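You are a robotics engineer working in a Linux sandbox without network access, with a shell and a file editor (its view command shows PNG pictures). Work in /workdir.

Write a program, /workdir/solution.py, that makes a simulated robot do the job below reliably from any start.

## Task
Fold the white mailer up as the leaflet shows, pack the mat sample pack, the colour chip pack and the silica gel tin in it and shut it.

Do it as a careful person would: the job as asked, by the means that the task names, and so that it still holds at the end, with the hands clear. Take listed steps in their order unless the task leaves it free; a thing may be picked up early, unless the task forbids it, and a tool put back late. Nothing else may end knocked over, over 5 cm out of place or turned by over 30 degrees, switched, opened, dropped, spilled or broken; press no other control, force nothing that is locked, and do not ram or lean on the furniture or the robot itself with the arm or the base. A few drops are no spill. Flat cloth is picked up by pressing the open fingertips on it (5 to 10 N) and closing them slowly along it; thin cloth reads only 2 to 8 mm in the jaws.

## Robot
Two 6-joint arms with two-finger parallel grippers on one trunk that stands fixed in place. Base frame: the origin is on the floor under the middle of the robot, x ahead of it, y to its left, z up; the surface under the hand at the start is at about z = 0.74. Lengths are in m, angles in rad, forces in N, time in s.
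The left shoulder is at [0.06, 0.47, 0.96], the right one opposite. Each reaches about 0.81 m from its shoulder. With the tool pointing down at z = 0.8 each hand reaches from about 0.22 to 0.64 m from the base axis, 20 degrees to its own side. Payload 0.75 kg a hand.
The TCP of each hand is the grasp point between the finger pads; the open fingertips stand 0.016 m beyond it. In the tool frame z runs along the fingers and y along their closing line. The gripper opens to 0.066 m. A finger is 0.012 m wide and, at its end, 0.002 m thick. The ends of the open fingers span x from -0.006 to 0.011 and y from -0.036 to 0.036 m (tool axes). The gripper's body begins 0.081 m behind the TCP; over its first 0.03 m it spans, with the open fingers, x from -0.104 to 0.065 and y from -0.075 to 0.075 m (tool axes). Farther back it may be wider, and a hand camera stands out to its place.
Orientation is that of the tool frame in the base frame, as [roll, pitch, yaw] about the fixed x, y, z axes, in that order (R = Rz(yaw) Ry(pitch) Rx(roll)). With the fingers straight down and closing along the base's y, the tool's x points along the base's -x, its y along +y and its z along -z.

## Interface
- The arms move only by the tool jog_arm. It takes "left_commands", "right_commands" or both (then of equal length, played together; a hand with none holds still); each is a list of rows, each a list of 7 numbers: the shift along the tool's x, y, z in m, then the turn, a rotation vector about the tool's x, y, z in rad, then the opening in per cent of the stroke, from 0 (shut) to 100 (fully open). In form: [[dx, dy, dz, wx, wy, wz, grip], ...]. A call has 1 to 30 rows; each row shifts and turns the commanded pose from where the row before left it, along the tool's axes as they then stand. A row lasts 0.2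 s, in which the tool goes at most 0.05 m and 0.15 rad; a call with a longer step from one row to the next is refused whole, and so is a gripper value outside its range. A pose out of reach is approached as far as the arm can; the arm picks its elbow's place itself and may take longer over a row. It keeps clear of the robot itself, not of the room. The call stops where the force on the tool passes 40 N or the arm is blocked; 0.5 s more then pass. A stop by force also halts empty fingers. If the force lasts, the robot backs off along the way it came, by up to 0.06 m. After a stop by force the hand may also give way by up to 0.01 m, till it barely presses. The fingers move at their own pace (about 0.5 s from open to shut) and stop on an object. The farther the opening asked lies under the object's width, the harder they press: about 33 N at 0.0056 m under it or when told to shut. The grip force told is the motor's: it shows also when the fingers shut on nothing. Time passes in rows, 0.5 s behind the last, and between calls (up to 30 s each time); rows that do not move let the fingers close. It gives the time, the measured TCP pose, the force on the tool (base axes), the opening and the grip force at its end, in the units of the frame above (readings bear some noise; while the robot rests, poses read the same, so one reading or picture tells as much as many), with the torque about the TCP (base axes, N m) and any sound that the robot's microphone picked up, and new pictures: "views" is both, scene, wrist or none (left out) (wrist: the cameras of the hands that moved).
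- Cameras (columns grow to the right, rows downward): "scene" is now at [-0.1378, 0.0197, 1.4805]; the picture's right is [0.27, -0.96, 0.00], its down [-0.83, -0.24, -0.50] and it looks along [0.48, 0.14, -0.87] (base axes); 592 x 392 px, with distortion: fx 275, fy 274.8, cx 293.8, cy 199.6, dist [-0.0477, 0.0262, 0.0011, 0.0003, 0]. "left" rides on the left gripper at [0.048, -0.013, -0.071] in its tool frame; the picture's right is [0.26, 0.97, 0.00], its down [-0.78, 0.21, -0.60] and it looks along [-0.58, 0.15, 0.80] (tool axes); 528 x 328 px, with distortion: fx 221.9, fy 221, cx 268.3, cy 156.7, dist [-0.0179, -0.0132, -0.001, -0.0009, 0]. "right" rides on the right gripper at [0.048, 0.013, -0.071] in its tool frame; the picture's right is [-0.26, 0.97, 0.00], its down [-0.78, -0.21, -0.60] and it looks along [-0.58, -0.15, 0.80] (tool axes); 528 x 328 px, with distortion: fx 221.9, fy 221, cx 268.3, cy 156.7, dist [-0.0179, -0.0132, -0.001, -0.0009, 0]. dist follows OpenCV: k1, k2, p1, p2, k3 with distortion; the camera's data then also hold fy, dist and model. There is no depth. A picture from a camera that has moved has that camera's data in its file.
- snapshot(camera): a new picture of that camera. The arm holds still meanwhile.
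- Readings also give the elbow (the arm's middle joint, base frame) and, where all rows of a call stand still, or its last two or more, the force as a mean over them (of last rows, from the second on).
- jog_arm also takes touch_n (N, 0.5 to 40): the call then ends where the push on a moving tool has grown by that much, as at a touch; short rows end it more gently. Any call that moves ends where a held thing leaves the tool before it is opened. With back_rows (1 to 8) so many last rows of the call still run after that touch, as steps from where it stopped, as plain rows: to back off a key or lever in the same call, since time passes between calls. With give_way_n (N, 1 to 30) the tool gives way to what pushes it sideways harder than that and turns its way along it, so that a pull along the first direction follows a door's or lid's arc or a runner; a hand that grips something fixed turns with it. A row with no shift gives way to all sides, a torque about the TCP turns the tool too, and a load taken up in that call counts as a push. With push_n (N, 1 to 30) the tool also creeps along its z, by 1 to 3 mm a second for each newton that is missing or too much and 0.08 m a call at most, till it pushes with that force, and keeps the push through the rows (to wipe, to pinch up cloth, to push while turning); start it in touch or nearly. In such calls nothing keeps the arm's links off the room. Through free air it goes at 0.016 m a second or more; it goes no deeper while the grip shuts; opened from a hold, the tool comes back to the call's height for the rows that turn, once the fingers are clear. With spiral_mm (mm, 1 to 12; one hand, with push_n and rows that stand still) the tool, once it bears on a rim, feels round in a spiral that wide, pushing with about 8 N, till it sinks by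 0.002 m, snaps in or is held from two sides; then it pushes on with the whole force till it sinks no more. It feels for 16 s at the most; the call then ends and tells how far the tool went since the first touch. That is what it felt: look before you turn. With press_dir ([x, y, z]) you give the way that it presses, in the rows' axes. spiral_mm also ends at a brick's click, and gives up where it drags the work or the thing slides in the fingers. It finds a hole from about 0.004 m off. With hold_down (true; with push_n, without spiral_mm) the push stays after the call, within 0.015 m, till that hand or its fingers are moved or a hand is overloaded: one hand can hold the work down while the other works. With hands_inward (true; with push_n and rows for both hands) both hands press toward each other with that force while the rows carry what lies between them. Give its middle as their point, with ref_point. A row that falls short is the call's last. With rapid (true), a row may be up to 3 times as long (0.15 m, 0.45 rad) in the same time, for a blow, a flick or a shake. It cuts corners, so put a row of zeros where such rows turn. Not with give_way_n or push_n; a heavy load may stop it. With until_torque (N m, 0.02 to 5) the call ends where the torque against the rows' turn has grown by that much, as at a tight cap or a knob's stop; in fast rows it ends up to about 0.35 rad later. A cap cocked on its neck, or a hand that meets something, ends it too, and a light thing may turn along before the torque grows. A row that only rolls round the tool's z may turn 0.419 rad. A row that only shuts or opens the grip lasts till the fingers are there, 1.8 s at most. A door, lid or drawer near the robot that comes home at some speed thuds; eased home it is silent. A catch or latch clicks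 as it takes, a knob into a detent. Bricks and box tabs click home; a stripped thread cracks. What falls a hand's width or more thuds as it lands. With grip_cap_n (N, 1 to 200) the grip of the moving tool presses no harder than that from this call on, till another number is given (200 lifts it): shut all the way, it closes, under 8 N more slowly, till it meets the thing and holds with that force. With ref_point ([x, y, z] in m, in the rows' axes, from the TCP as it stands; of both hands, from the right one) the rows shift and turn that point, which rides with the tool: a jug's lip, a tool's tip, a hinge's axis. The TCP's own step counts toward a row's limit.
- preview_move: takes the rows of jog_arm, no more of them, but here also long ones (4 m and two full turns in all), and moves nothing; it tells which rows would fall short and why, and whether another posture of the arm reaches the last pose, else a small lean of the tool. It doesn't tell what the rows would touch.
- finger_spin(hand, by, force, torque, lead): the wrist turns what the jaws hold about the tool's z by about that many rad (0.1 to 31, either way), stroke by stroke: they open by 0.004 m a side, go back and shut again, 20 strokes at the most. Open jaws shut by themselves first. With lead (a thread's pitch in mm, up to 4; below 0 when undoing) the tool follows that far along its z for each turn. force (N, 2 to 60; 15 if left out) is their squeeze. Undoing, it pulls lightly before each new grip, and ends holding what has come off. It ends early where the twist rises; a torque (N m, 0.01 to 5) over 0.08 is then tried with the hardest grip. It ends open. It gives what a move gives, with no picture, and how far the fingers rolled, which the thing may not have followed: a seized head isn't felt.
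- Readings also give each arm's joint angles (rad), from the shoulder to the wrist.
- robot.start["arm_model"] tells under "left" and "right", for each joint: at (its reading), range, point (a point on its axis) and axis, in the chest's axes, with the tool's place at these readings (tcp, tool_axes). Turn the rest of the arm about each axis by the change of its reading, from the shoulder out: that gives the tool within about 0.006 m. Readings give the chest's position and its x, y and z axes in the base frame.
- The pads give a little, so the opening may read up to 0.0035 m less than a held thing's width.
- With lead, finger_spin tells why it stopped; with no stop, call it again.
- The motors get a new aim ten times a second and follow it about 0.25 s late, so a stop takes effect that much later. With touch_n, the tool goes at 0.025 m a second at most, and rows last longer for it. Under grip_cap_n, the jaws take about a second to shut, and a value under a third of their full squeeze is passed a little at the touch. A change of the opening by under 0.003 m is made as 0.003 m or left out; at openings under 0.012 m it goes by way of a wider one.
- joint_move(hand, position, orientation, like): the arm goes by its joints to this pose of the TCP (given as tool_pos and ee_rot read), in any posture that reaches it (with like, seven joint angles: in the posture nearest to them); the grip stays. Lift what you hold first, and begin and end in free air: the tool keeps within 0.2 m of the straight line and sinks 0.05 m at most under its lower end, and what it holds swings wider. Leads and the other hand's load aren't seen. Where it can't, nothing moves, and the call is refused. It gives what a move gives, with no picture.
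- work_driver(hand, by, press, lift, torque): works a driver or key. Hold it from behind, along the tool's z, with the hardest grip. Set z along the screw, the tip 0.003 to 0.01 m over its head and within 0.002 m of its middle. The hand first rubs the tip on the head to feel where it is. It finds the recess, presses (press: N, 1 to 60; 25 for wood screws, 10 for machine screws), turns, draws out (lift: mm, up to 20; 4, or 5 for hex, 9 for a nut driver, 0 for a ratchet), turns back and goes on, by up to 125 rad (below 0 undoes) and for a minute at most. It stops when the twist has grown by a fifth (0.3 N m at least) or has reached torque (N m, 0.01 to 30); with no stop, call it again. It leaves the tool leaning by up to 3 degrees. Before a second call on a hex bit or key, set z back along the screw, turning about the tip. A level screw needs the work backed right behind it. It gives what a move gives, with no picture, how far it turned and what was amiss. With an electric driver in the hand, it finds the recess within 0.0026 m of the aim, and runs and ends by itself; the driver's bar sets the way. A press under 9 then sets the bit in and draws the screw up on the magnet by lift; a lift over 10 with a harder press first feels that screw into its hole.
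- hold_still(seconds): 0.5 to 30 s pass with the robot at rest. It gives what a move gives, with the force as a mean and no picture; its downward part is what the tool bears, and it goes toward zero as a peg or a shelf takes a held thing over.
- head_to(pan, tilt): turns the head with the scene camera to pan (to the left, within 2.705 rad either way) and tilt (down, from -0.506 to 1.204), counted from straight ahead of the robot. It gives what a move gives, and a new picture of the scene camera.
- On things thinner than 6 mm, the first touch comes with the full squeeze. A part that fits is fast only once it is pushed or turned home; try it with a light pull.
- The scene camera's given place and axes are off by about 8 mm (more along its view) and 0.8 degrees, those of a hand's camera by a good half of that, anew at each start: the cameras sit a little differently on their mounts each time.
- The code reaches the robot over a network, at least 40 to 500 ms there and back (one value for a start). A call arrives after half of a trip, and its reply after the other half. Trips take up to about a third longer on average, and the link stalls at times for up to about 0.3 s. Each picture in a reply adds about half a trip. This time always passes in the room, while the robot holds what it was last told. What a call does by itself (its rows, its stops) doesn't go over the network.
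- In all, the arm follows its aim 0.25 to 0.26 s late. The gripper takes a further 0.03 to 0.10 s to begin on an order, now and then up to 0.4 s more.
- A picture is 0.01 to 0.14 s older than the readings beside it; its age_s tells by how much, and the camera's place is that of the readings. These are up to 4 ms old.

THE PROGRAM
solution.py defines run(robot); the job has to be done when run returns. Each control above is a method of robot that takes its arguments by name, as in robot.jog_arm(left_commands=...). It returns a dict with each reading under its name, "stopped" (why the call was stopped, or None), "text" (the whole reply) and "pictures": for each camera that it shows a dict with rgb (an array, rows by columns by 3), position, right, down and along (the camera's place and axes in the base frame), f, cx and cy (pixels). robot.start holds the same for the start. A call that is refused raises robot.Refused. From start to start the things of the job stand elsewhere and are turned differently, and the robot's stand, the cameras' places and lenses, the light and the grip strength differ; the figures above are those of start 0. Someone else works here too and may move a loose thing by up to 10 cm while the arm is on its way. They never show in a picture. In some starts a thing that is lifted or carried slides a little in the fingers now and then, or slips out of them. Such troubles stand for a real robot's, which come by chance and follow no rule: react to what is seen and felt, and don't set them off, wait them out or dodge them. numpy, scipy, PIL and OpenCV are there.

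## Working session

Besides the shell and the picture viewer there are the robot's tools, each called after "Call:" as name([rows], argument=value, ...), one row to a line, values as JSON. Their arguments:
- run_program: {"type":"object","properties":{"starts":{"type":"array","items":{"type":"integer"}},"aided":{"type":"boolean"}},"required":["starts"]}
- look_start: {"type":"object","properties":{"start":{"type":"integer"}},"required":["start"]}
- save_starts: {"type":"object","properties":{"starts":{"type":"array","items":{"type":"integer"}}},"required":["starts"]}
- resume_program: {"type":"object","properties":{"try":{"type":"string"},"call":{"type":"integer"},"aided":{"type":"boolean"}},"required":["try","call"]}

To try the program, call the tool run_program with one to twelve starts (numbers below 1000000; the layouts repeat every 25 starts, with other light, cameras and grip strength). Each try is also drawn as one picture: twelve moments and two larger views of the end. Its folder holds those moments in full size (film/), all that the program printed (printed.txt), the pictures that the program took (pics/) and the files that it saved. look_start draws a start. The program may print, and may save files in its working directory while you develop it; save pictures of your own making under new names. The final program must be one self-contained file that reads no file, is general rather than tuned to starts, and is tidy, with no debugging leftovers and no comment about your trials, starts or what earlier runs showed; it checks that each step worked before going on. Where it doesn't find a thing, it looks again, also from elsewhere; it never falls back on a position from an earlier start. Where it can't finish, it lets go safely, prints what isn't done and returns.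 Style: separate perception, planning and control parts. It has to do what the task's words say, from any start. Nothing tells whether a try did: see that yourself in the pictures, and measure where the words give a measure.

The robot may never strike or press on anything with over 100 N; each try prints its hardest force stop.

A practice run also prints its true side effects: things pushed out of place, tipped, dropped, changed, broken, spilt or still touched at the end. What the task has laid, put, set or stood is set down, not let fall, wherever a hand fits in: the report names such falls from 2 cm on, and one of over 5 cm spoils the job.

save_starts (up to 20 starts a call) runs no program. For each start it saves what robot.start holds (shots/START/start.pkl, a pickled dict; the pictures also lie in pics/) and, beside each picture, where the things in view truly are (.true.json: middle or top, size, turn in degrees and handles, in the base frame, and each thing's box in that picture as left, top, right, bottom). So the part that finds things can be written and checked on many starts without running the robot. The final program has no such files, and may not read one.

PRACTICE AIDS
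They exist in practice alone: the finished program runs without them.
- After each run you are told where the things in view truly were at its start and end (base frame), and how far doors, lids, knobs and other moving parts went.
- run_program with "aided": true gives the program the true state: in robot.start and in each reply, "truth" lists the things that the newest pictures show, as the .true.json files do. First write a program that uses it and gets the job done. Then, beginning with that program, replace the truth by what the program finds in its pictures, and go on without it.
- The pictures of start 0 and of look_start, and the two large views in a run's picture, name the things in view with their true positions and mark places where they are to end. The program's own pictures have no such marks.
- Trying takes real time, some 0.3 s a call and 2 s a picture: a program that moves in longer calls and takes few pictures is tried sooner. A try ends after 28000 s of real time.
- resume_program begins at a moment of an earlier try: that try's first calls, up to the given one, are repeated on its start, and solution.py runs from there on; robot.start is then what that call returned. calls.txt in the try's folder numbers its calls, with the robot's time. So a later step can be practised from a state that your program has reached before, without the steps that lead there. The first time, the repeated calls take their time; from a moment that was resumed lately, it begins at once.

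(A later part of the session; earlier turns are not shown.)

View /workdir/v/a.png

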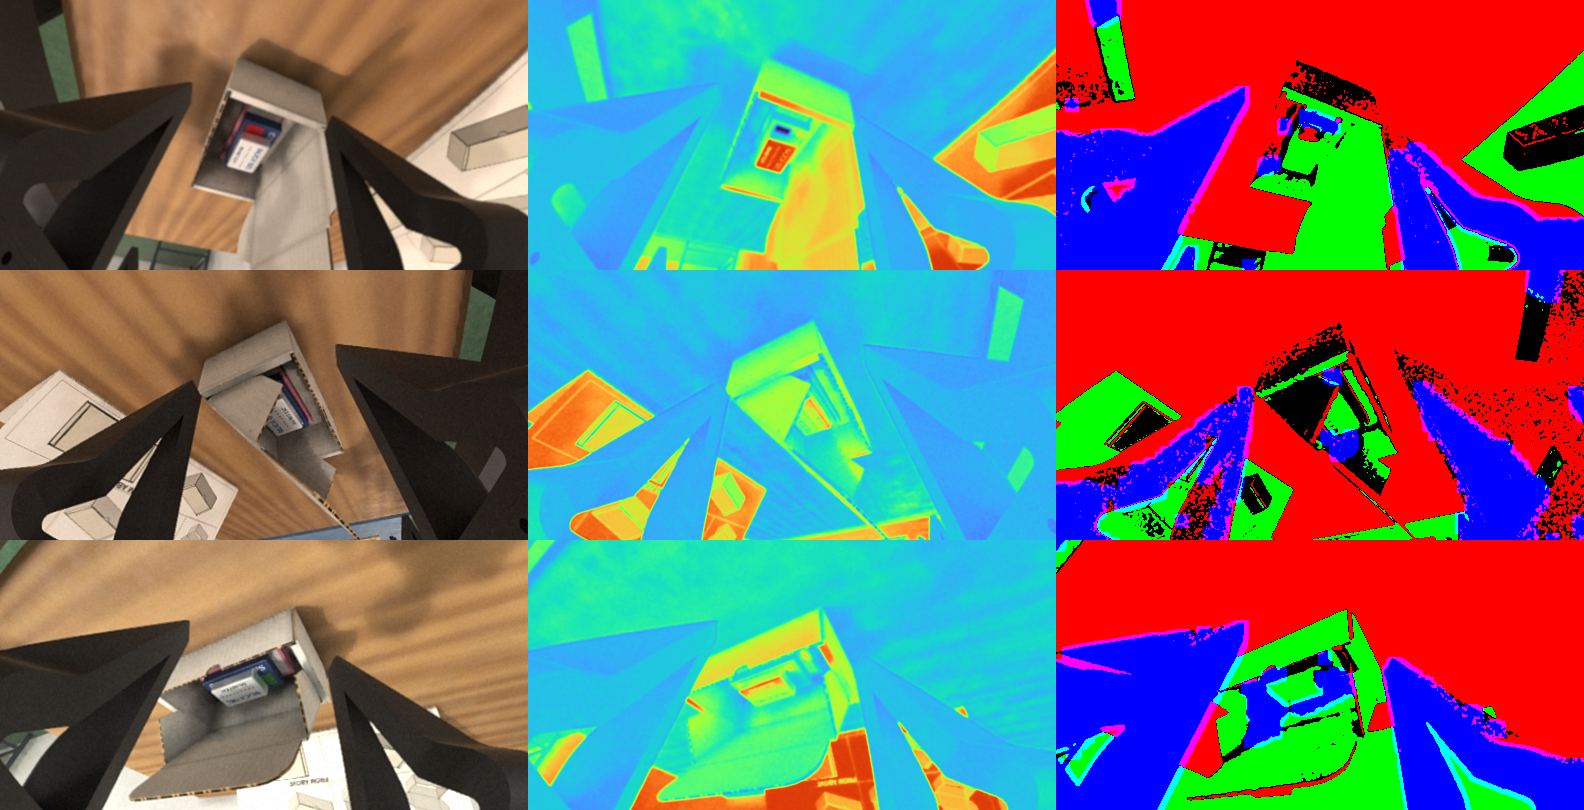

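```bash
cd /workdir && wc -l src/*.py && cat exp.py && cat mk.sh && cat src/b_perception.py
```

```text
   303 src/a_geometry.py
   558 src/b_perception.py
   219 src/c_control.py
   520 src/d_planning.py
   927 src/e_job.py
  2527 total
MAXFAIL=6
cd /workdir; cat src/[a-e]_*.py dev.py "$@" > solution.py; python -m pyflakes solution.py 2>/dev/null | grep -v 'imported but\|redefinition' ; python -c "import ast;ast.parse(open('solution.py').read())"


# ======================================================================================
# Perception
# ======================================================================================

class View:
    """A picture, its lens, and the best known pose of its camera."""

    def __init__(self, picture, place=None, axes=None, doubt=(8 * MM, 0.014), usual_white=None):
        self.picture, self.doubt = picture, doubt
        self.place, self.axes = given_pose(picture) if place is None else (place, axes)
        self.rgb = np.asarray(picture['rgb'])[..., :3]
        colours = gaussian_filter(self.rgb.astype(np.float32), (0.7, 0.7, 0))
        low, high = np.percentile(colours[..., 2], [93, 98])
        white = np.median(colours[(colours[..., 2] >= low) & (colours[..., 2] <= high)], 0)
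        usual, leeway = (np.full(3, 190.0), 0.2) if usual_white is None else (usual_white, 0.1)
        if white[2] < 110 or np.ptp(white / usual) > leeway * white[2] / usual[2]:      # nothing white is in view
            white = usual
        self.white, self.colours = white, (colours / white).astype(np.float32)
        red, green, blue = np.moveaxis(self.colours, 2, 0)
        self.pale = blue - 0.5 * np.maximum(red - blue, 0)
        self.card = ((blue > 0.76 * red) & (red > 0.76 * blue) & (blue > 0.36)).astype(np.float32)
        self.wood = ((blue < 0.72 * red) & (green > blue) & (red > 0.17)).astype(np.float32)
        dark = (blue < 1.4 * red + 0.04) & (self.colours.max(2) < np.where(blue > 0.72 * red, 0.36, 0.17))
        self.hidden = cv2.dilate(cv2.morphologyEx(dark.astype(np.float32), cv2.MORPH_OPEN, np.ones((6, 6))),
                                 np.ones((9, 9)))

    def pose(self, nudge=None):
        if nudge is None:
            return self.place, self.axes
        return self.place + nudge[:3], turn(nudge[3:]) @ self.axes

    def nudged(self, nudge):
        view = copy.copy(self)
        view.place, view.axes = self.pose(nudge)
        return view

    def project(self, points, nudge=None):
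        """Pixels of points; those behind the camera land far outside the picture."""
        place, axes = self.pose(nudge)
        seen = (np.asarray(points) - place) @ axes
        depth = np.maximum(seen[..., 2], 1e-4)
        x, y = seen[..., 0] / depth, seen[..., 1] / depth
        lens = self.picture
        k1, k2, p1, p2 = lens.get('dist', (0, 0, 0, 0))[:4]
        r2 = np.minimum(x * x + y * y, 2.5)
        gain = 1 + k1 * r2 + k2 * r2 * r2
        return np.stack([lens['f'] * (x * gain + 2 * p1 * x * y + p2 * (r2 + 2 * x * x)) + lens['cx'],
                         lens.get('fy', lens['f']) * (y * gain + p1 * (r2 + 2 * y * y) + 2 * p2 * x * y)
                         + lens['cy']], -1)

    def inside(self, pixels, margin=3):
        size = np.array(self.rgb.shape[1::-1])
        return np.all((pixels >= margin) & (pixels <= size - 1 - margin), -1)

    @staticmethod
    def sample(image, pixels):
        return map_coordinates(image, [pixels[..., 1], pixels[..., 0]], order=1)


def given_pose(picture):
    left, _, right = np.linalg.svd(np.column_stack([picture['right'], picture['down'], picture['along']]))
    return np.array(picture['position'], float), left @ right


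# ---------------------------------------------------------------- finding things roughly

def table_grid(step, height, near=None, reach=0.0):
    """Points of a level grid over the table, or round a place on it; rows run along x, columns along y."""
    low, high = ((-0.1, -0.7), (0.95, 0.7)) if near is None else (near[:2] - reach, near[:2] + reach)
    x, y = np.meshgrid(*[np.arange(a, b, step) for a, b in zip(low, high)], indexing='ij')
    return np.stack([x, y, np.full(x.shape, height)], -1)


def best_match(grid, allowed, inside, outside, shapes, rim):
    """Slide shapes over a grid, and find where one best covers the first evidence and is ringed by the second.

    Each shape is a set of convex polygons. Gives the score, the grid's point and the shape's number.
    """
    step, best = grid[1, 0, 0] - grid[0, 0, 0], (-np.inf, None, 0)
    half = int((max(np.abs(polygon[:, :2]).max() for polygons in shapes for polygon in polygons) + rim) / step) + 2
    size = [fft.next_fast_len(max(count, half + 1) + half, True) for count in inside.shape]
    spectra = fft.rfft2(np.array([inside, outside], np.float32), size)
    for number, polygons in enumerate(shapes):
        shape = np.zeros((2 * half + 1,) * 2, np.uint8)
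        for polygon in polygons:
            cv2.fillConvexPoly(shape, np.round((half - polygon[:, 1::-1] / step) * 8).astype(np.int32), 1, shift=3)
        ring = cv2.dilate(shape, np.ones((2 * round(rim / step) + 1,) * 2, np.uint8)) - shape
        masks = np.array([shape / shape.sum(), ring / ring.sum()], np.float32)
        score = fft.irfft2(np.sum(spectra * fft.rfft2(masks, size), 0), size)[half:, half:]
        score = score[:grid.shape[0], :grid.shape[1]] * allowed
        spot = np.unravel_index(score.argmax(), score.shape)
        best = max(best, (score[spot], grid[spot], number), key=lambda option: option[0])
    return best


def find_mailer(view, mailer, reach=None, swing=12):
    """The rough pose of a mailer of known shape, by its silhouette, and how much is in evidence (0 to 1).

    With reach it is sought only that far from its last place, and turned by no more than swing degrees.
    """
    grid = table_grid(5 * MM, TABLE + CARD * MM)
    pixels = view.project(grid)
    evidence = (view.sample(view.card, pixels) - view.sample(view.wood, pixels)) / 2
    allowed = True if reach is None else np.linalg.norm(grid - mailer.origin, axis=-1) < reach
    yaws = mailer.yaw + np.radians(np.arange(0, 360, 3) if reach is None else np.arange(-swing, swing + 1, 3))

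    def cast(points):
        rays = points - view.place
        return view.place + rays * (grid[0, 0, 2] - view.place[2]) / rays[:, 2:] - mailer.origin

    turned = [mailer.placed(mailer.x, mailer.y, yaw) for yaw in yaws]
    score, spot, number = best_match(grid, allowed, evidence, -evidence,
                                     [[cast(shape.face(name)) for name in PANELS] for shape in turned], 20 * MM)
    return (mailer if spot is None else mailer.placed(*spot[:2], wrap(yaws[number]))), score


def silhouette(view, mailer, packs=(), margin=0):
    """One where the mailer (if any) or the packs cover the picture, else zero."""
    mask = np.zeros(view.rgb.shape[:2], np.float32)
    for corners in [mailer.face(name) for name in PANELS if mailer] + [pack.cloud() for pack in packs]:
        cv2.fillConvexPoly(mask, cv2.convexHull(np.clip(view.project(corners), -3e3, 3e3).round().astype(np.int32)), 1)
    return cv2.dilate(mask, np.ones((2 * margin + 1,) * 2))


def far_bounds(view, mailer, packs):
    """The line, as rows of x and y, beyond which the table is not free: the leaflet stands there."""
    grid = table_grid(4 * MM, TABLE, np.array([0.97, 0.0]), 0.42)[:130, ::3]
    pale = (1 - view.wood) * (view.pale > 0.3) * (1 - silhouette(view, mailer, packs, 3))
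    taken = view.sample(pale, view.project(grid)) > 0.5
    sums = np.cumsum(taken, 0)
    begins = taken[:-40] & (sums[4:-36] - sums[:-40] > 2) & (sums[40:] - sums[:-40] > 24)
    begins[-1] = True
    return np.c_[median_filter(grid[begins.argmax(0), 0, 0], 5), grid[0, :, 1]]


def bare(view, points, mailer, pack):
    """Whether nothing but the table shows at these points, as far as the arms, the mailer or a pack do not hide it."""
    free = np.max([view.wood, view.hidden, silhouette(view, mailer, [pack], 3)], 0)
    return np.mean(view.sample(free, view.project(points * [1, 1, 0] + TABLE * UP))) > 0.9


def pack_colour(view, name):
    """How strongly each pixel has a pack's colour: pink, navy or white. From one on it is taken to have it."""
    red, green, blue = np.moveaxis(view.colours, 2, 0)
    if name == MAT:
        return np.minimum(red - green, 2 * (blue - green) + 0.1 * red) / (0.03 + 0.06 * red)
    if name == CHIPS:
        return (blue - red) / (0.025 + 0.1 * blue)
    return 5 * view.pale - 1


def find_pack(view, name, mailer, near=None):
    """The rough pose of a pack on the table, by its colour and size, or None; near is where it was seen last."""
    pack = Pack(name, 0, 0, 0)
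    grid = table_grid(4 * MM, TABLE + pack.size[2], np.array([0.45, 0]) if near is None else near.origin,
                      0.6 if near is None else 0.17)
    grid = grid[(grid[:, 0, 0] > 0.1) & (grid[:, 0, 0] < 0.85)]
    pixels = view.project(grid)
    pink, navy, white = (pack_colour(view, other) > 1 for other in (MAT, CHIPS, TIN))
    known = np.maximum(view.hidden, silhouette(view, mailer) * view.card)
    foreign = (1 - view.wood) * (1 - known)
    own = {MAT: np.maximum(0.7 * white, pink), CHIPS: np.maximum(0.8 * (np.abs(view.pale - 0.85) > 0.25), navy),
           TIN: white * view.card - pink}
    wood, foreign, coloured, blank = (view.sample(image.astype(np.float32), pixels)
                                      for image in (view.wood, foreign, foreign * own[name], known - view.hidden))
    table = cv2.morphologyEx(np.maximum(wood, blank), cv2.MORPH_CLOSE, np.ones((31, 31)))
    inside, outside = table * coloured - 0.3 * wood, -1.5 * foreign - 0.25 * blank
    yaws = np.radians(np.arange(0, 180, 6))
    shapes = [[pack.placed(0, 0, yaw).cloud()[[0, 2, 6, 4]]] for yaw in yaws]
    score, spot, number = best_match(grid, view.inside(pixels), inside, outside, shapes, 16 * MM)
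    pack = pack.placed(*spot[:2], yaws[number])
    top = view.project(pack.cloud(4 * MM) * [1, 1, 0] + UP * (TABLE + pack.size[2]))
    shown = np.mean(view.sample(view.hidden, top) < 0.5)
    coloured = np.mean(view.sample(pack_colour(view, name), top) > 1)
    return pack if shown > 0.3 and score > (0.6 if name == TIN else 0.3) * shown and coloured > 0.2 * shown else None


def find_in_box(view, mailer, name, floor, under):
    """The pose of a pack that lies in the box at that height, or None.

    The tin is as pale as the box, so it is known by what it hides of the packs under it.
    """
    pack, own = Pack(name, 0, 0, 0, floor), (pack_colour(view, name) > 1).astype(np.float32)
    if name == TIN:
        vivid = np.ptp(view.colours, 2) > 0.04 + 0.22 * view.colours.max(2)
        own = silhouette(view, None, under) * (1 - 2 * vivid) * 0.6
    grid = table_grid(2 * MM, floor + pack.size[2], mailer.origin, 0.13)
    evidence, places = view.sample(own, view.project(grid)), np.abs(mailer.local(grid))
    allowed = np.all(places[..., :2] < [92, 54] - pack.size[:2] / 2 / MM, -1)
    yaws = mailer.yaw + np.radians(np.arange(0, 180, 6))
    shapes = [[pack.placed(0, 0, yaw).cloud()[[0, 2, 6, 4]]] for yaw in yaws]
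    score, spot, number = best_match(grid, allowed, evidence, -0.5 * evidence * (name != TIN), shapes, 10 * MM)
    return pack.placed(*spot[:2], yaws[number]) if score > 0.24 else None


# ------------------------------------------------------------ fitting the mailer to its edges

def rim_points(name, step=4.0):
    """Points along a panel's outline with their outward normals, but for the notch and tabs."""
    outline, points, normals = PANELS[name].outline, [], []
    for a, b in zip(outline, np.roll(outline, -1, 0)):
        count = int(np.linalg.norm(b - a) / step)
        points += [a + (b - a) * (i + 0.5) / count for i in range(count)]
        normals += [unit([b[1] - a[1], a[0] - b[0]])] * count
    points, normals = np.array(points), np.array(normals)
    x, y = np.abs(points).T
    keep = ~((points[:, 1] < -110) & (x < 13)) & ~((x > 224) & (np.abs(y - 27.5) < 12))
    return points[keep], np.c_[normals, np.zeros(len(normals))][keep]


RIMS = {name: rim_points(name) for name in PANELS}


class Wire:
    """Points along all cut edges, creases and slots of the blank, halfway through the card."""

    def __init__(self):
        names, rows = list(PANELS), []
        for index, (name, panel) in enumerate(PANELS.items()):
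            for point, normal in zip(*RIMS[name]):
                beside = [other for other in PANELS if other != name
                          and PANELS[other].depth(point + 0.8 * normal[:2]) > 0]
                if not any(PANELS[other].parent == name for other in beside):
                    crease = panel.parent in beside
                    rows.append([*point, *normal[:2], index, names.index(panel.parent) if crease else index, 0])
        rows += [[91 * s, y * t, s, 0, 0, 0, 1] for s in (1, -1) for t in (1, -1) for y in np.arange(20, 36, 3)]
        rows = np.array(rows)
        self.points = np.c_[rows[:, :2], np.full(len(rows), CARD / 2)] * MM
        self.outward = np.c_[rows[:, 2:4], np.zeros(len(rows))]
        self.panel, self.partner, self.slot = rows[:, 4].astype(int), rows[:, 5].astype(int), rows[:, 6] > 0
        self.cut = self.panel == self.partner
        self.walls = np.array([np.resize(np.c_[panel.inward, np.sum(panel.outline * panel.inward, 1) * MM], (10, 3))
                               for panel in PANELS.values()], np.float32)

    def placed(self, frames, chosen=slice(None)):
        origins, axes = (part[self.panel[chosen]] for part in frames)
        return origins + np.einsum('nij,nj->ni', axes, self.points[chosen])

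    def hits(self, frames, place, points):
        """For each panel, how far along the rays from place (1 at the points) it is met; inf if it is not."""
        origins, axes = frames
        start = np.einsum('pi,pij->pj', place - origins, axes)[:, None].astype(np.float32)
        rays = ((points - place) @ axes).astype(np.float32)
        along = (CARD / 2 * MM - start[..., 2]) / np.where(rays[..., 2] == 0, 1e-9, rays[..., 2])
        spots = start[..., :2] + along[..., None] * rays[..., :2]
        depths = self.walls[..., :2] @ spots.transpose(0, 2, 1) - self.walls[..., 2:]
        return np.where((along > 0) & (depths.min(1) > -0.3 * MM), along, np.inf)


WIRE = Wire()


class Outline:
    """The edges of the mailer that a view should show: steps from card to table, and dark lines on card."""

    def __init__(self, view, mailer, nudge=None):
        frames, (place, camera) = mailer.frames(), view.pose(nudge)
        points, axes = WIRE.placed(frames), frames[1][WIRE.panel]
        outward, across = np.einsum('nij,nj->ni', axes, WIRE.outward), axes[:, :, 2]
        pixels = view.project(points, nudge)
        tangents = view.project(points + np.cross(across, outward) * MM, nudge) - pixels
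        normals = unit(tangents)[:, ::-1] * [1, -1]
        scale = view.picture['f'] / np.maximum((points - place) @ camera[:, 2], 0.01)
        thickness = np.where(WIRE.slot[:, None], outward * 5, across * CARD) * MM
< truncated lines 276-291 >
....shifts[:, None] * self.normals
        rays = points[self.chosen] - place
        ground = place + rays * ((TABLE - place[2]) / np.minimum(rays[:, 2], -1e-6))[:, None]
        self.sure = self.line | ((np.abs(ground[:, 0] - 0.45) < 0.24) & (np.abs(ground[:, 1]) < 0.5))


def seek_edges(view, outline, width):
    """Along each normal of an outline: the offset at which its edge shows, and whether it does."""
    steps = np.arange(-width - 3, width + 3.01, 0.5)
    line = outline.pixels[:, None] + steps[:, None] * outline.normals[:, None]
    beside = outline.normals[:, None, ::-1] * [1, -1]
    pale = (view.sample(view.pale, line + beside) + view.sample(view.pale, line - beside)) / 2
    card, wood = view.sample(view.card, line) > 0.5, view.sample(view.wood, line) > 0.5
    falls = (pale[:, 5:-7] - pale[:, 7:-5]) / 0.045 * (card[:, :-12] & wood[:, 12:])
    banks = np.minimum(pale[:, :-12], pale[:, 12:])
    dips = (banks - pale[:, 6:-6]) / (0.04 + 0.1 * np.maximum(banks, 0)) * (card[:, :-12] & card[:, 12:])
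    response, offsets = np.where(outline.line[:, None], dips, falls), steps[6:-6]
    best = np.argmax(response * (1 - 0.4 * (offsets / width) ** 2), 1)
    rows, index = np.arange(len(best)), np.clip(best, 1, len(offsets) - 2)
    before, peak, after = (response[rows, index + k] for k in (-1, 0, 1))
    found = (peak > 1) & (best == index) & (peak >= np.maximum(before, after))
    return offsets[index] + 0.25 * (before - after) / np.minimum(before - 2 * peak + after, -1e-6), found


def tally(views, mailer, width=2.5):
    """For each panel, how many of its edge points show, and how many should and do not."""
    shown, missing = np.zeros((2, len(PANELS)))
    for view in views:
        outline = Outline(view, mailer)
        offsets, found = seek_edges(view, outline, width)
        np.add.at(shown, WIRE.panel[outline.chosen], found * (1 - 0.6 * (offsets / width) ** 2))
        np.add.at(missing, WIRE.panel[outline.chosen], ~found & outline.sure)
    return shown, missing


def support(views, mailer, width=2.5):
    """How well a shape agrees with the views."""
    shown, missing = tally(views, mailer, width)
    return shown.sum() - 0.6 * missing.sum()


def solve(residuals, values, sigmas, scale, rounds=3):
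    """Robust least squares about zero priors. Gives the values and their information."""
    for _ in range(rounds):
        errors = residuals(values)
        slopes = np.column_stack([(residuals(values + probe) - errors) / 0.02
                                  for probe in np.diag(sigmas * 0.02)])
        weights = 1 / (1 + (errors / scale) ** 2) / max(scale, 0.8) ** 2
        information = slopes.T @ (slopes * weights[:, None]) + np.eye(len(values))
        values = values - sigmas * np.linalg.solve(information, slopes.T @ (weights * errors) + values / sigmas)
    return values, information / np.outer(sigmas, sigmas)


class Fit:
    """The mailer fitted to the edges in some views, whose cameras may each be a little off."""

    def __init__(self, views, mailer, loose=(), doubt=(5 * MM, 0.05), widths=(8, 5, 3, 2.5), fold_doubt=12.0):
        def model(values):
            folds = {name: mailer.folds[name] + change for name, change in zip(loose, values[3:])}
            return mailer.folded(folds).placed(*(values[:3] + [mailer.x, mailer.y, mailer.yaw]))

        def nudges(values):
            return values[3 + len(loose):].reshape(-1, 6)

        def residuals(values):
            frames = model(values).frames()
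            return np.concatenate([
                np.sum((view.project(WIRE.placed(frames, chosen), nudge) - targets) * normals, 1)
                for view, nudge, (chosen, targets, normals) in zip(views, nudges(values), matches)])

        sigmas = np.concatenate([[doubt[0], doubt[0], doubt[1]], [fold_doubt] * len(loose),
                                 *[np.repeat(view.doubt, 3) for view in views]])
        values = np.zeros(len(sigmas))
        for width in widths:
            matches, self.expected = [], 0
            for view, nudge in zip(views, nudges(values)):
                outline = Outline(view, model(values), nudge)
                offsets, found = seek_edges(view, outline, width)
                targets = outline.pixels + (offsets - outline.shifts)[:, None] * outline.normals
                matches.append((outline.chosen[found], targets[found], outline.normals[found]))
                self.expected += np.sum(outline.sure | found)
            values, self.information = solve(residuals, values, sigmas, width / 4, 2)
        self.mailer, self.nudges = model(values), nudges(values)
        self.views = [view.nudged(nudge) for view, nudge in zip(views, self.nudges)]
        self.agreeing = int(np.sum(np.abs(residuals(values)) < 1.2))
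        self.share = self.agreeing / max(self.expected, 100)


FOLD_RANGES = {'lid': (-70, 92), 'front ear': (-40, 115), 'back ear': (-40, 115),
               'front': (0, 100), 'back': (0, 100), 'outer': (0, 95)}


def scanned(views, mailer, name):
    """The mailer with one crease at the fold that agrees best with the views."""
    low, high = FOLD_RANGES.get(name.rstrip('+-'), (0, 115))
    expected, step = mailer.folds[name], 3.0 if name in ('back', 'lid') else 5.0
    folds = np.r_[np.arange(expected, low - step, -step), np.arange(expected + step, high + step, step)]
    merits = [support(views, mailer.folded({name: fold}), 3.5) - 5 * min(abs(fold - expected) / 15, 1) for fold in folds]
    return mailer.folded({name: folds[np.argmax(merits)]})


def track(views, shapes, fixed):
    """The fit of the mailer that is known to be near one of these shapes. The fixed creases are not doubted."""
    worked = [name for name in shapes[0].folds if np.ptp([shape.folds[name] for shape in shapes]) > 6]
    tucked_ears = [name for name in PANELS if ' ear' in name and min(shape.folds[name] for shape in shapes) > 68]
    fit = max((Fit(views, shape, worked, (12 * MM, 0.08), (18, 10, 6, 4), 4.0) for shape in shapes),
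              key=lambda option: support(option.views, option.mailer, 3.5))
    for _ in range(2):
        mailer, (shown, missing) = fit.mailer, tally(fit.views, fit.mailer)
        doubted = [name for name, good, bad in zip(PANELS, shown, missing)
                   if name not in ('base', *fixed, *tucked_ears) and (name in worked or bad > 5 + good)]
        for name in doubted:
            mailer = scanned(fit.views, mailer, name)
        loose = [name for name, fold in mailer.folds.items() if name not in fixed and (abs(fold) > 3 or name in worked)]
        unchanged = all(abs(mailer.folds[name] - fit.mailer.folds[name]) < 8 for name in doubted)
        fit, worked = Fit(views, mailer, loose, widths=(6, 4, 3, 2.5), fold_doubt=5.0), []
        if unchanged:
            break
    return fit


# ------------------------------------------------------- fitting packs and fingers to their edges

def seek_hull(view, corners, image, width, least, nudge=None, wanted=lambda i, j: True):
    """Where an image falls off most steeply near the outline of a convex body.

    Gives for each find the body's point as a mix of its corners, the pixel and the normal; and the number sought.
    """
    pixels, steps = view.project(corners, nudge), np.arange(-width, width + 0.1, 0.25)
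    hull = cv2.convexHull(pixels.astype(np.float32), returnPoints=False)[:, 0]
    mixes, normals = [np.zeros((0, len(corners)))], [np.zeros((0, 2))]
    for i, j in zip(hull, np.roll(hull, -1)):
        length = np.linalg.norm(pixels[j] - pixels[i])
        if wanted(i, j) and length < 2000:
            parts = np.arange(3, length - 2.5, 2.5)[:, None] / length
            mixes.append((1 - parts) * np.eye(len(corners))[i] + parts * np.eye(len(corners))[j])
            normal = unit(pixels[j] - pixels[i])[::-1] * [1, -1]
            normals.append(np.tile(normal * np.sign(normal @ (pixels[i] - pixels.mean(0))), (len(parts), 1)))
    mixes, normals = np.vstack(mixes), np.vstack(normals)
    line = view.project(mixes @ corners, nudge)[:, None] + steps[:, None] * normals[:, None]
    profile, shown = view.sample(image, line), view.inside(line, 0).all(1)
    falls = profile[:, :-4] - profile[:, 4:]
    found = shown & (falls.max(1) > least)
    return mixes[found], line[np.arange(len(line)), falls.argmax(1) + 2][found], normals[found], len(mixes)


def fit_pack(view, pack):
    """A pack fitted to its outline, or None if that does not show. Of the tin only the label is seen."""
    def model(values):
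        return pack.placed(*(values + [pack.x, pack.y, pack.yaw]))

    def corners(values):
        return model(values).cloud()[1::2] if pack.name == TIN else model(values).cloud()

    def residuals(values):
        return np.sum((view.project(mixes @ corners(values)) - targets) * normals, 1)

    glare = 5 * (view.pale - 0.55)
    image, values = np.clip(np.maximum(pack_colour(view, pack.name), glare), -1.0, 3.0), np.zeros(3)
    pixel = view.picture['f'] * MM / np.linalg.norm(pack.origin - view.place)
    for width in np.maximum(np.array([8, 5, 3]) * pixel, 2.5):
        mixes, targets, normals, sought = seek_hull(view, corners(values), image, width, 0.25)
        clear = view.sample(view.hidden, targets + 3 * normals) < 0.5
        mixes, targets, normals = mixes[clear], targets[clear], normals[clear]
        if len(mixes) < 6:
            return None
        values = solve(residuals, values, np.array([6 * MM, 6 * MM, 0.12]), width / 4)[0]
    return model(values) if np.sum(np.abs(residuals(values)) < max(1.2, 1.5 * pixel)) > 0.4 * sought else None


def measure_pack(view, pack, mailer):
    """A pack's exact pose, or None if it is not near its last place."""
    rough = find_pack(view, pack.name, mailer, pack)
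    return rough and fit_pack(view, rough)


def fit_fingers(view, opening):
    """The nudge of a hand's camera that lays the open fingers on their outline.

    The view's pose is given in the tool frame. Gives the nudge and its information.
    """
    dark = -gaussian_filter(np.minimum(view.rgb.max(2), 0.55 * view.white[2]).astype(np.float32), 0.8)
    nudge, sigmas = np.zeros(6), np.repeat([3.5 * MM, 0.006], 3)
    for width in (16, 10, 6, 3, 3):
        finds = []
        for corners in (finger_corners(opening, side) for side in (1, -1)):
            mixes, *edges, _ = seek_hull(view, corners, dark, width, 14, nudge, lambda i, j: min(i, j) < 4)
            finds.append((mixes @ corners, *edges))
        points, targets, normals = map(np.vstack, zip(*finds))
        if len(points) < 30:
            return np.zeros(6), np.diag(sigmas ** -2.0)
        nudge, information = solve(lambda n: np.sum((view.project(points, n) - targets) * normals, 1),
                                   nudge, sigmas, width / 3)
    return nudge, information


# ----------------------------------------------------------------------- calibrating a hand

class Calibration:
    """What the motors cannot tell: each joint's offset, and how each camera sits on its hand.

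    It is learnt from series of pictures, during each of which the flat blank lies still.
    """

    OFFSET_DOUBT = np.array([18, 14, 14, 50, 25, 40]) * 1e-3

    def __init__(self):
        self.offsets = {hand: np.zeros(6) for hand in SIDE}
        self.mounts = {hand: np.zeros(6) for hand in SIDE}
        self.finger_fits, self.whites = {hand: [] for hand in SIDE}, {hand: [] for hand in SIDE}
        self.blanks, self.series = [], []

    @staticmethod
    def camera(hand, q, seat, offsets, mount):
        tcp, axes = forward(hand, q + offsets)
        return tcp + axes @ (seat[0] + mount[:3]), axes @ turn(mount[3:]) @ seat[1]

    def view(self, hand, picture, q, seat, doubt=(1.2 * MM, 0.007)):
        white = np.median(self.whites[hand], 0) if self.whites[hand] else None
        return View(picture, *self.camera(hand, q, seat, self.offsets[hand], self.mounts[hand]), doubt, white)

    def begin_series(self, blank):
        self.blanks.append(blank)
        self.series.append([])

    def drop_series(self):
        del self.blanks[-1], self.series[-1]
        self.adjust()

    def add(self, hand, picture, q, seat, opening):
        """Take in a picture of the flat blank. Tells whether it was of use."""
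        view = self.view(hand, picture, q, seat, (15 * MM, 0.06))
        seen = find_mailer(view, self.blanks[-1], 0.13)[0]
        fit = Fit([view], seen, doubt=(1e-6, 1e-6), widths=(18, 12, 8, 5, 3, 3))
        if fit.agreeing < 70 or fit.share < 0.5:
            return False
        self.whites[hand].append(view.white)
        self.finger_fits[hand].append(fit_fingers(View(picture, *seat), opening))
        place, axes = view.pose(fit.nudges[0])
        spread = np.linalg.inv(fit.information[3:, 3:]) + np.diag(np.repeat([0.8 * MM, 0.003], 3) ** 2)
        weight = np.linalg.cholesky(np.linalg.inv(spread)).T
        self.series[-1].append((hand, q, seat, seen.axes.T @ (place - seen.origin), seen.axes.T @ axes,
                                weight @ np.kron(np.eye(2), seen.axes)))
        self.adjust()
        return True

    def adjust(self):
        """Find the offsets, mounts and poses of the blank that best explain all pictures."""
        def unpack(values):
            return (dict(zip(SIDE, values[:24].reshape(2, 2, 6))),
                    [blank.placed(*(change + [blank.x, blank.y, blank.yaw]))
                     for blank, change in zip(self.blanks, values[24:].reshape(-1, 3))])

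        def residuals(values):
            arms, blanks = unpack(values)
            errors = [values[24:] / 0.04]
            for hand, (offsets, mount) in arms.items():
                errors += [offsets / self.OFFSET_DOUBT, priors[hand][1] @ (mount - priors[hand][0])]
            for blank, sightings in zip(blanks, self.series):
                for hand, q, seat, seen_place, seen_axes, weight in sightings:
                    place, axes = self.camera(hand, q, seat, *arms[hand])
                    errors.append(weight @ np.r_[blank.axes.T @ (place - blank.origin) - seen_place,
                                                 turn_of(blank.axes.T @ axes @ seen_axes.T)])
            return np.concatenate(errors)

        priors = {}
        for hand, fits in self.finger_fits.items():
            fits = fits or [(np.zeros(6), np.diag(np.repeat([3.5 * MM, 0.006], 3) ** -2.0))]
            priors[hand] = (np.median([nudge for nudge, _ in fits], 0),
                            np.linalg.cholesky(np.mean([information for _, information in fits], 0)).T)
        best = np.concatenate([np.r_[self.offsets[hand], self.mounts[hand]] for hand in SIDE]
                              + [np.zeros(3 * len(self.blanks))])
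        for loss in ('linear', 'soft_l1'):
            best = least_squares(residuals, best, loss=loss, f_scale=2.0, x_scale=0.01, max_nfev=12).x
        arms, self.blanks = unpack(best)
        for hand, (offsets, mount) in arms.items():
            self.offsets[hand], self.mounts[hand] = offsets, mount
```

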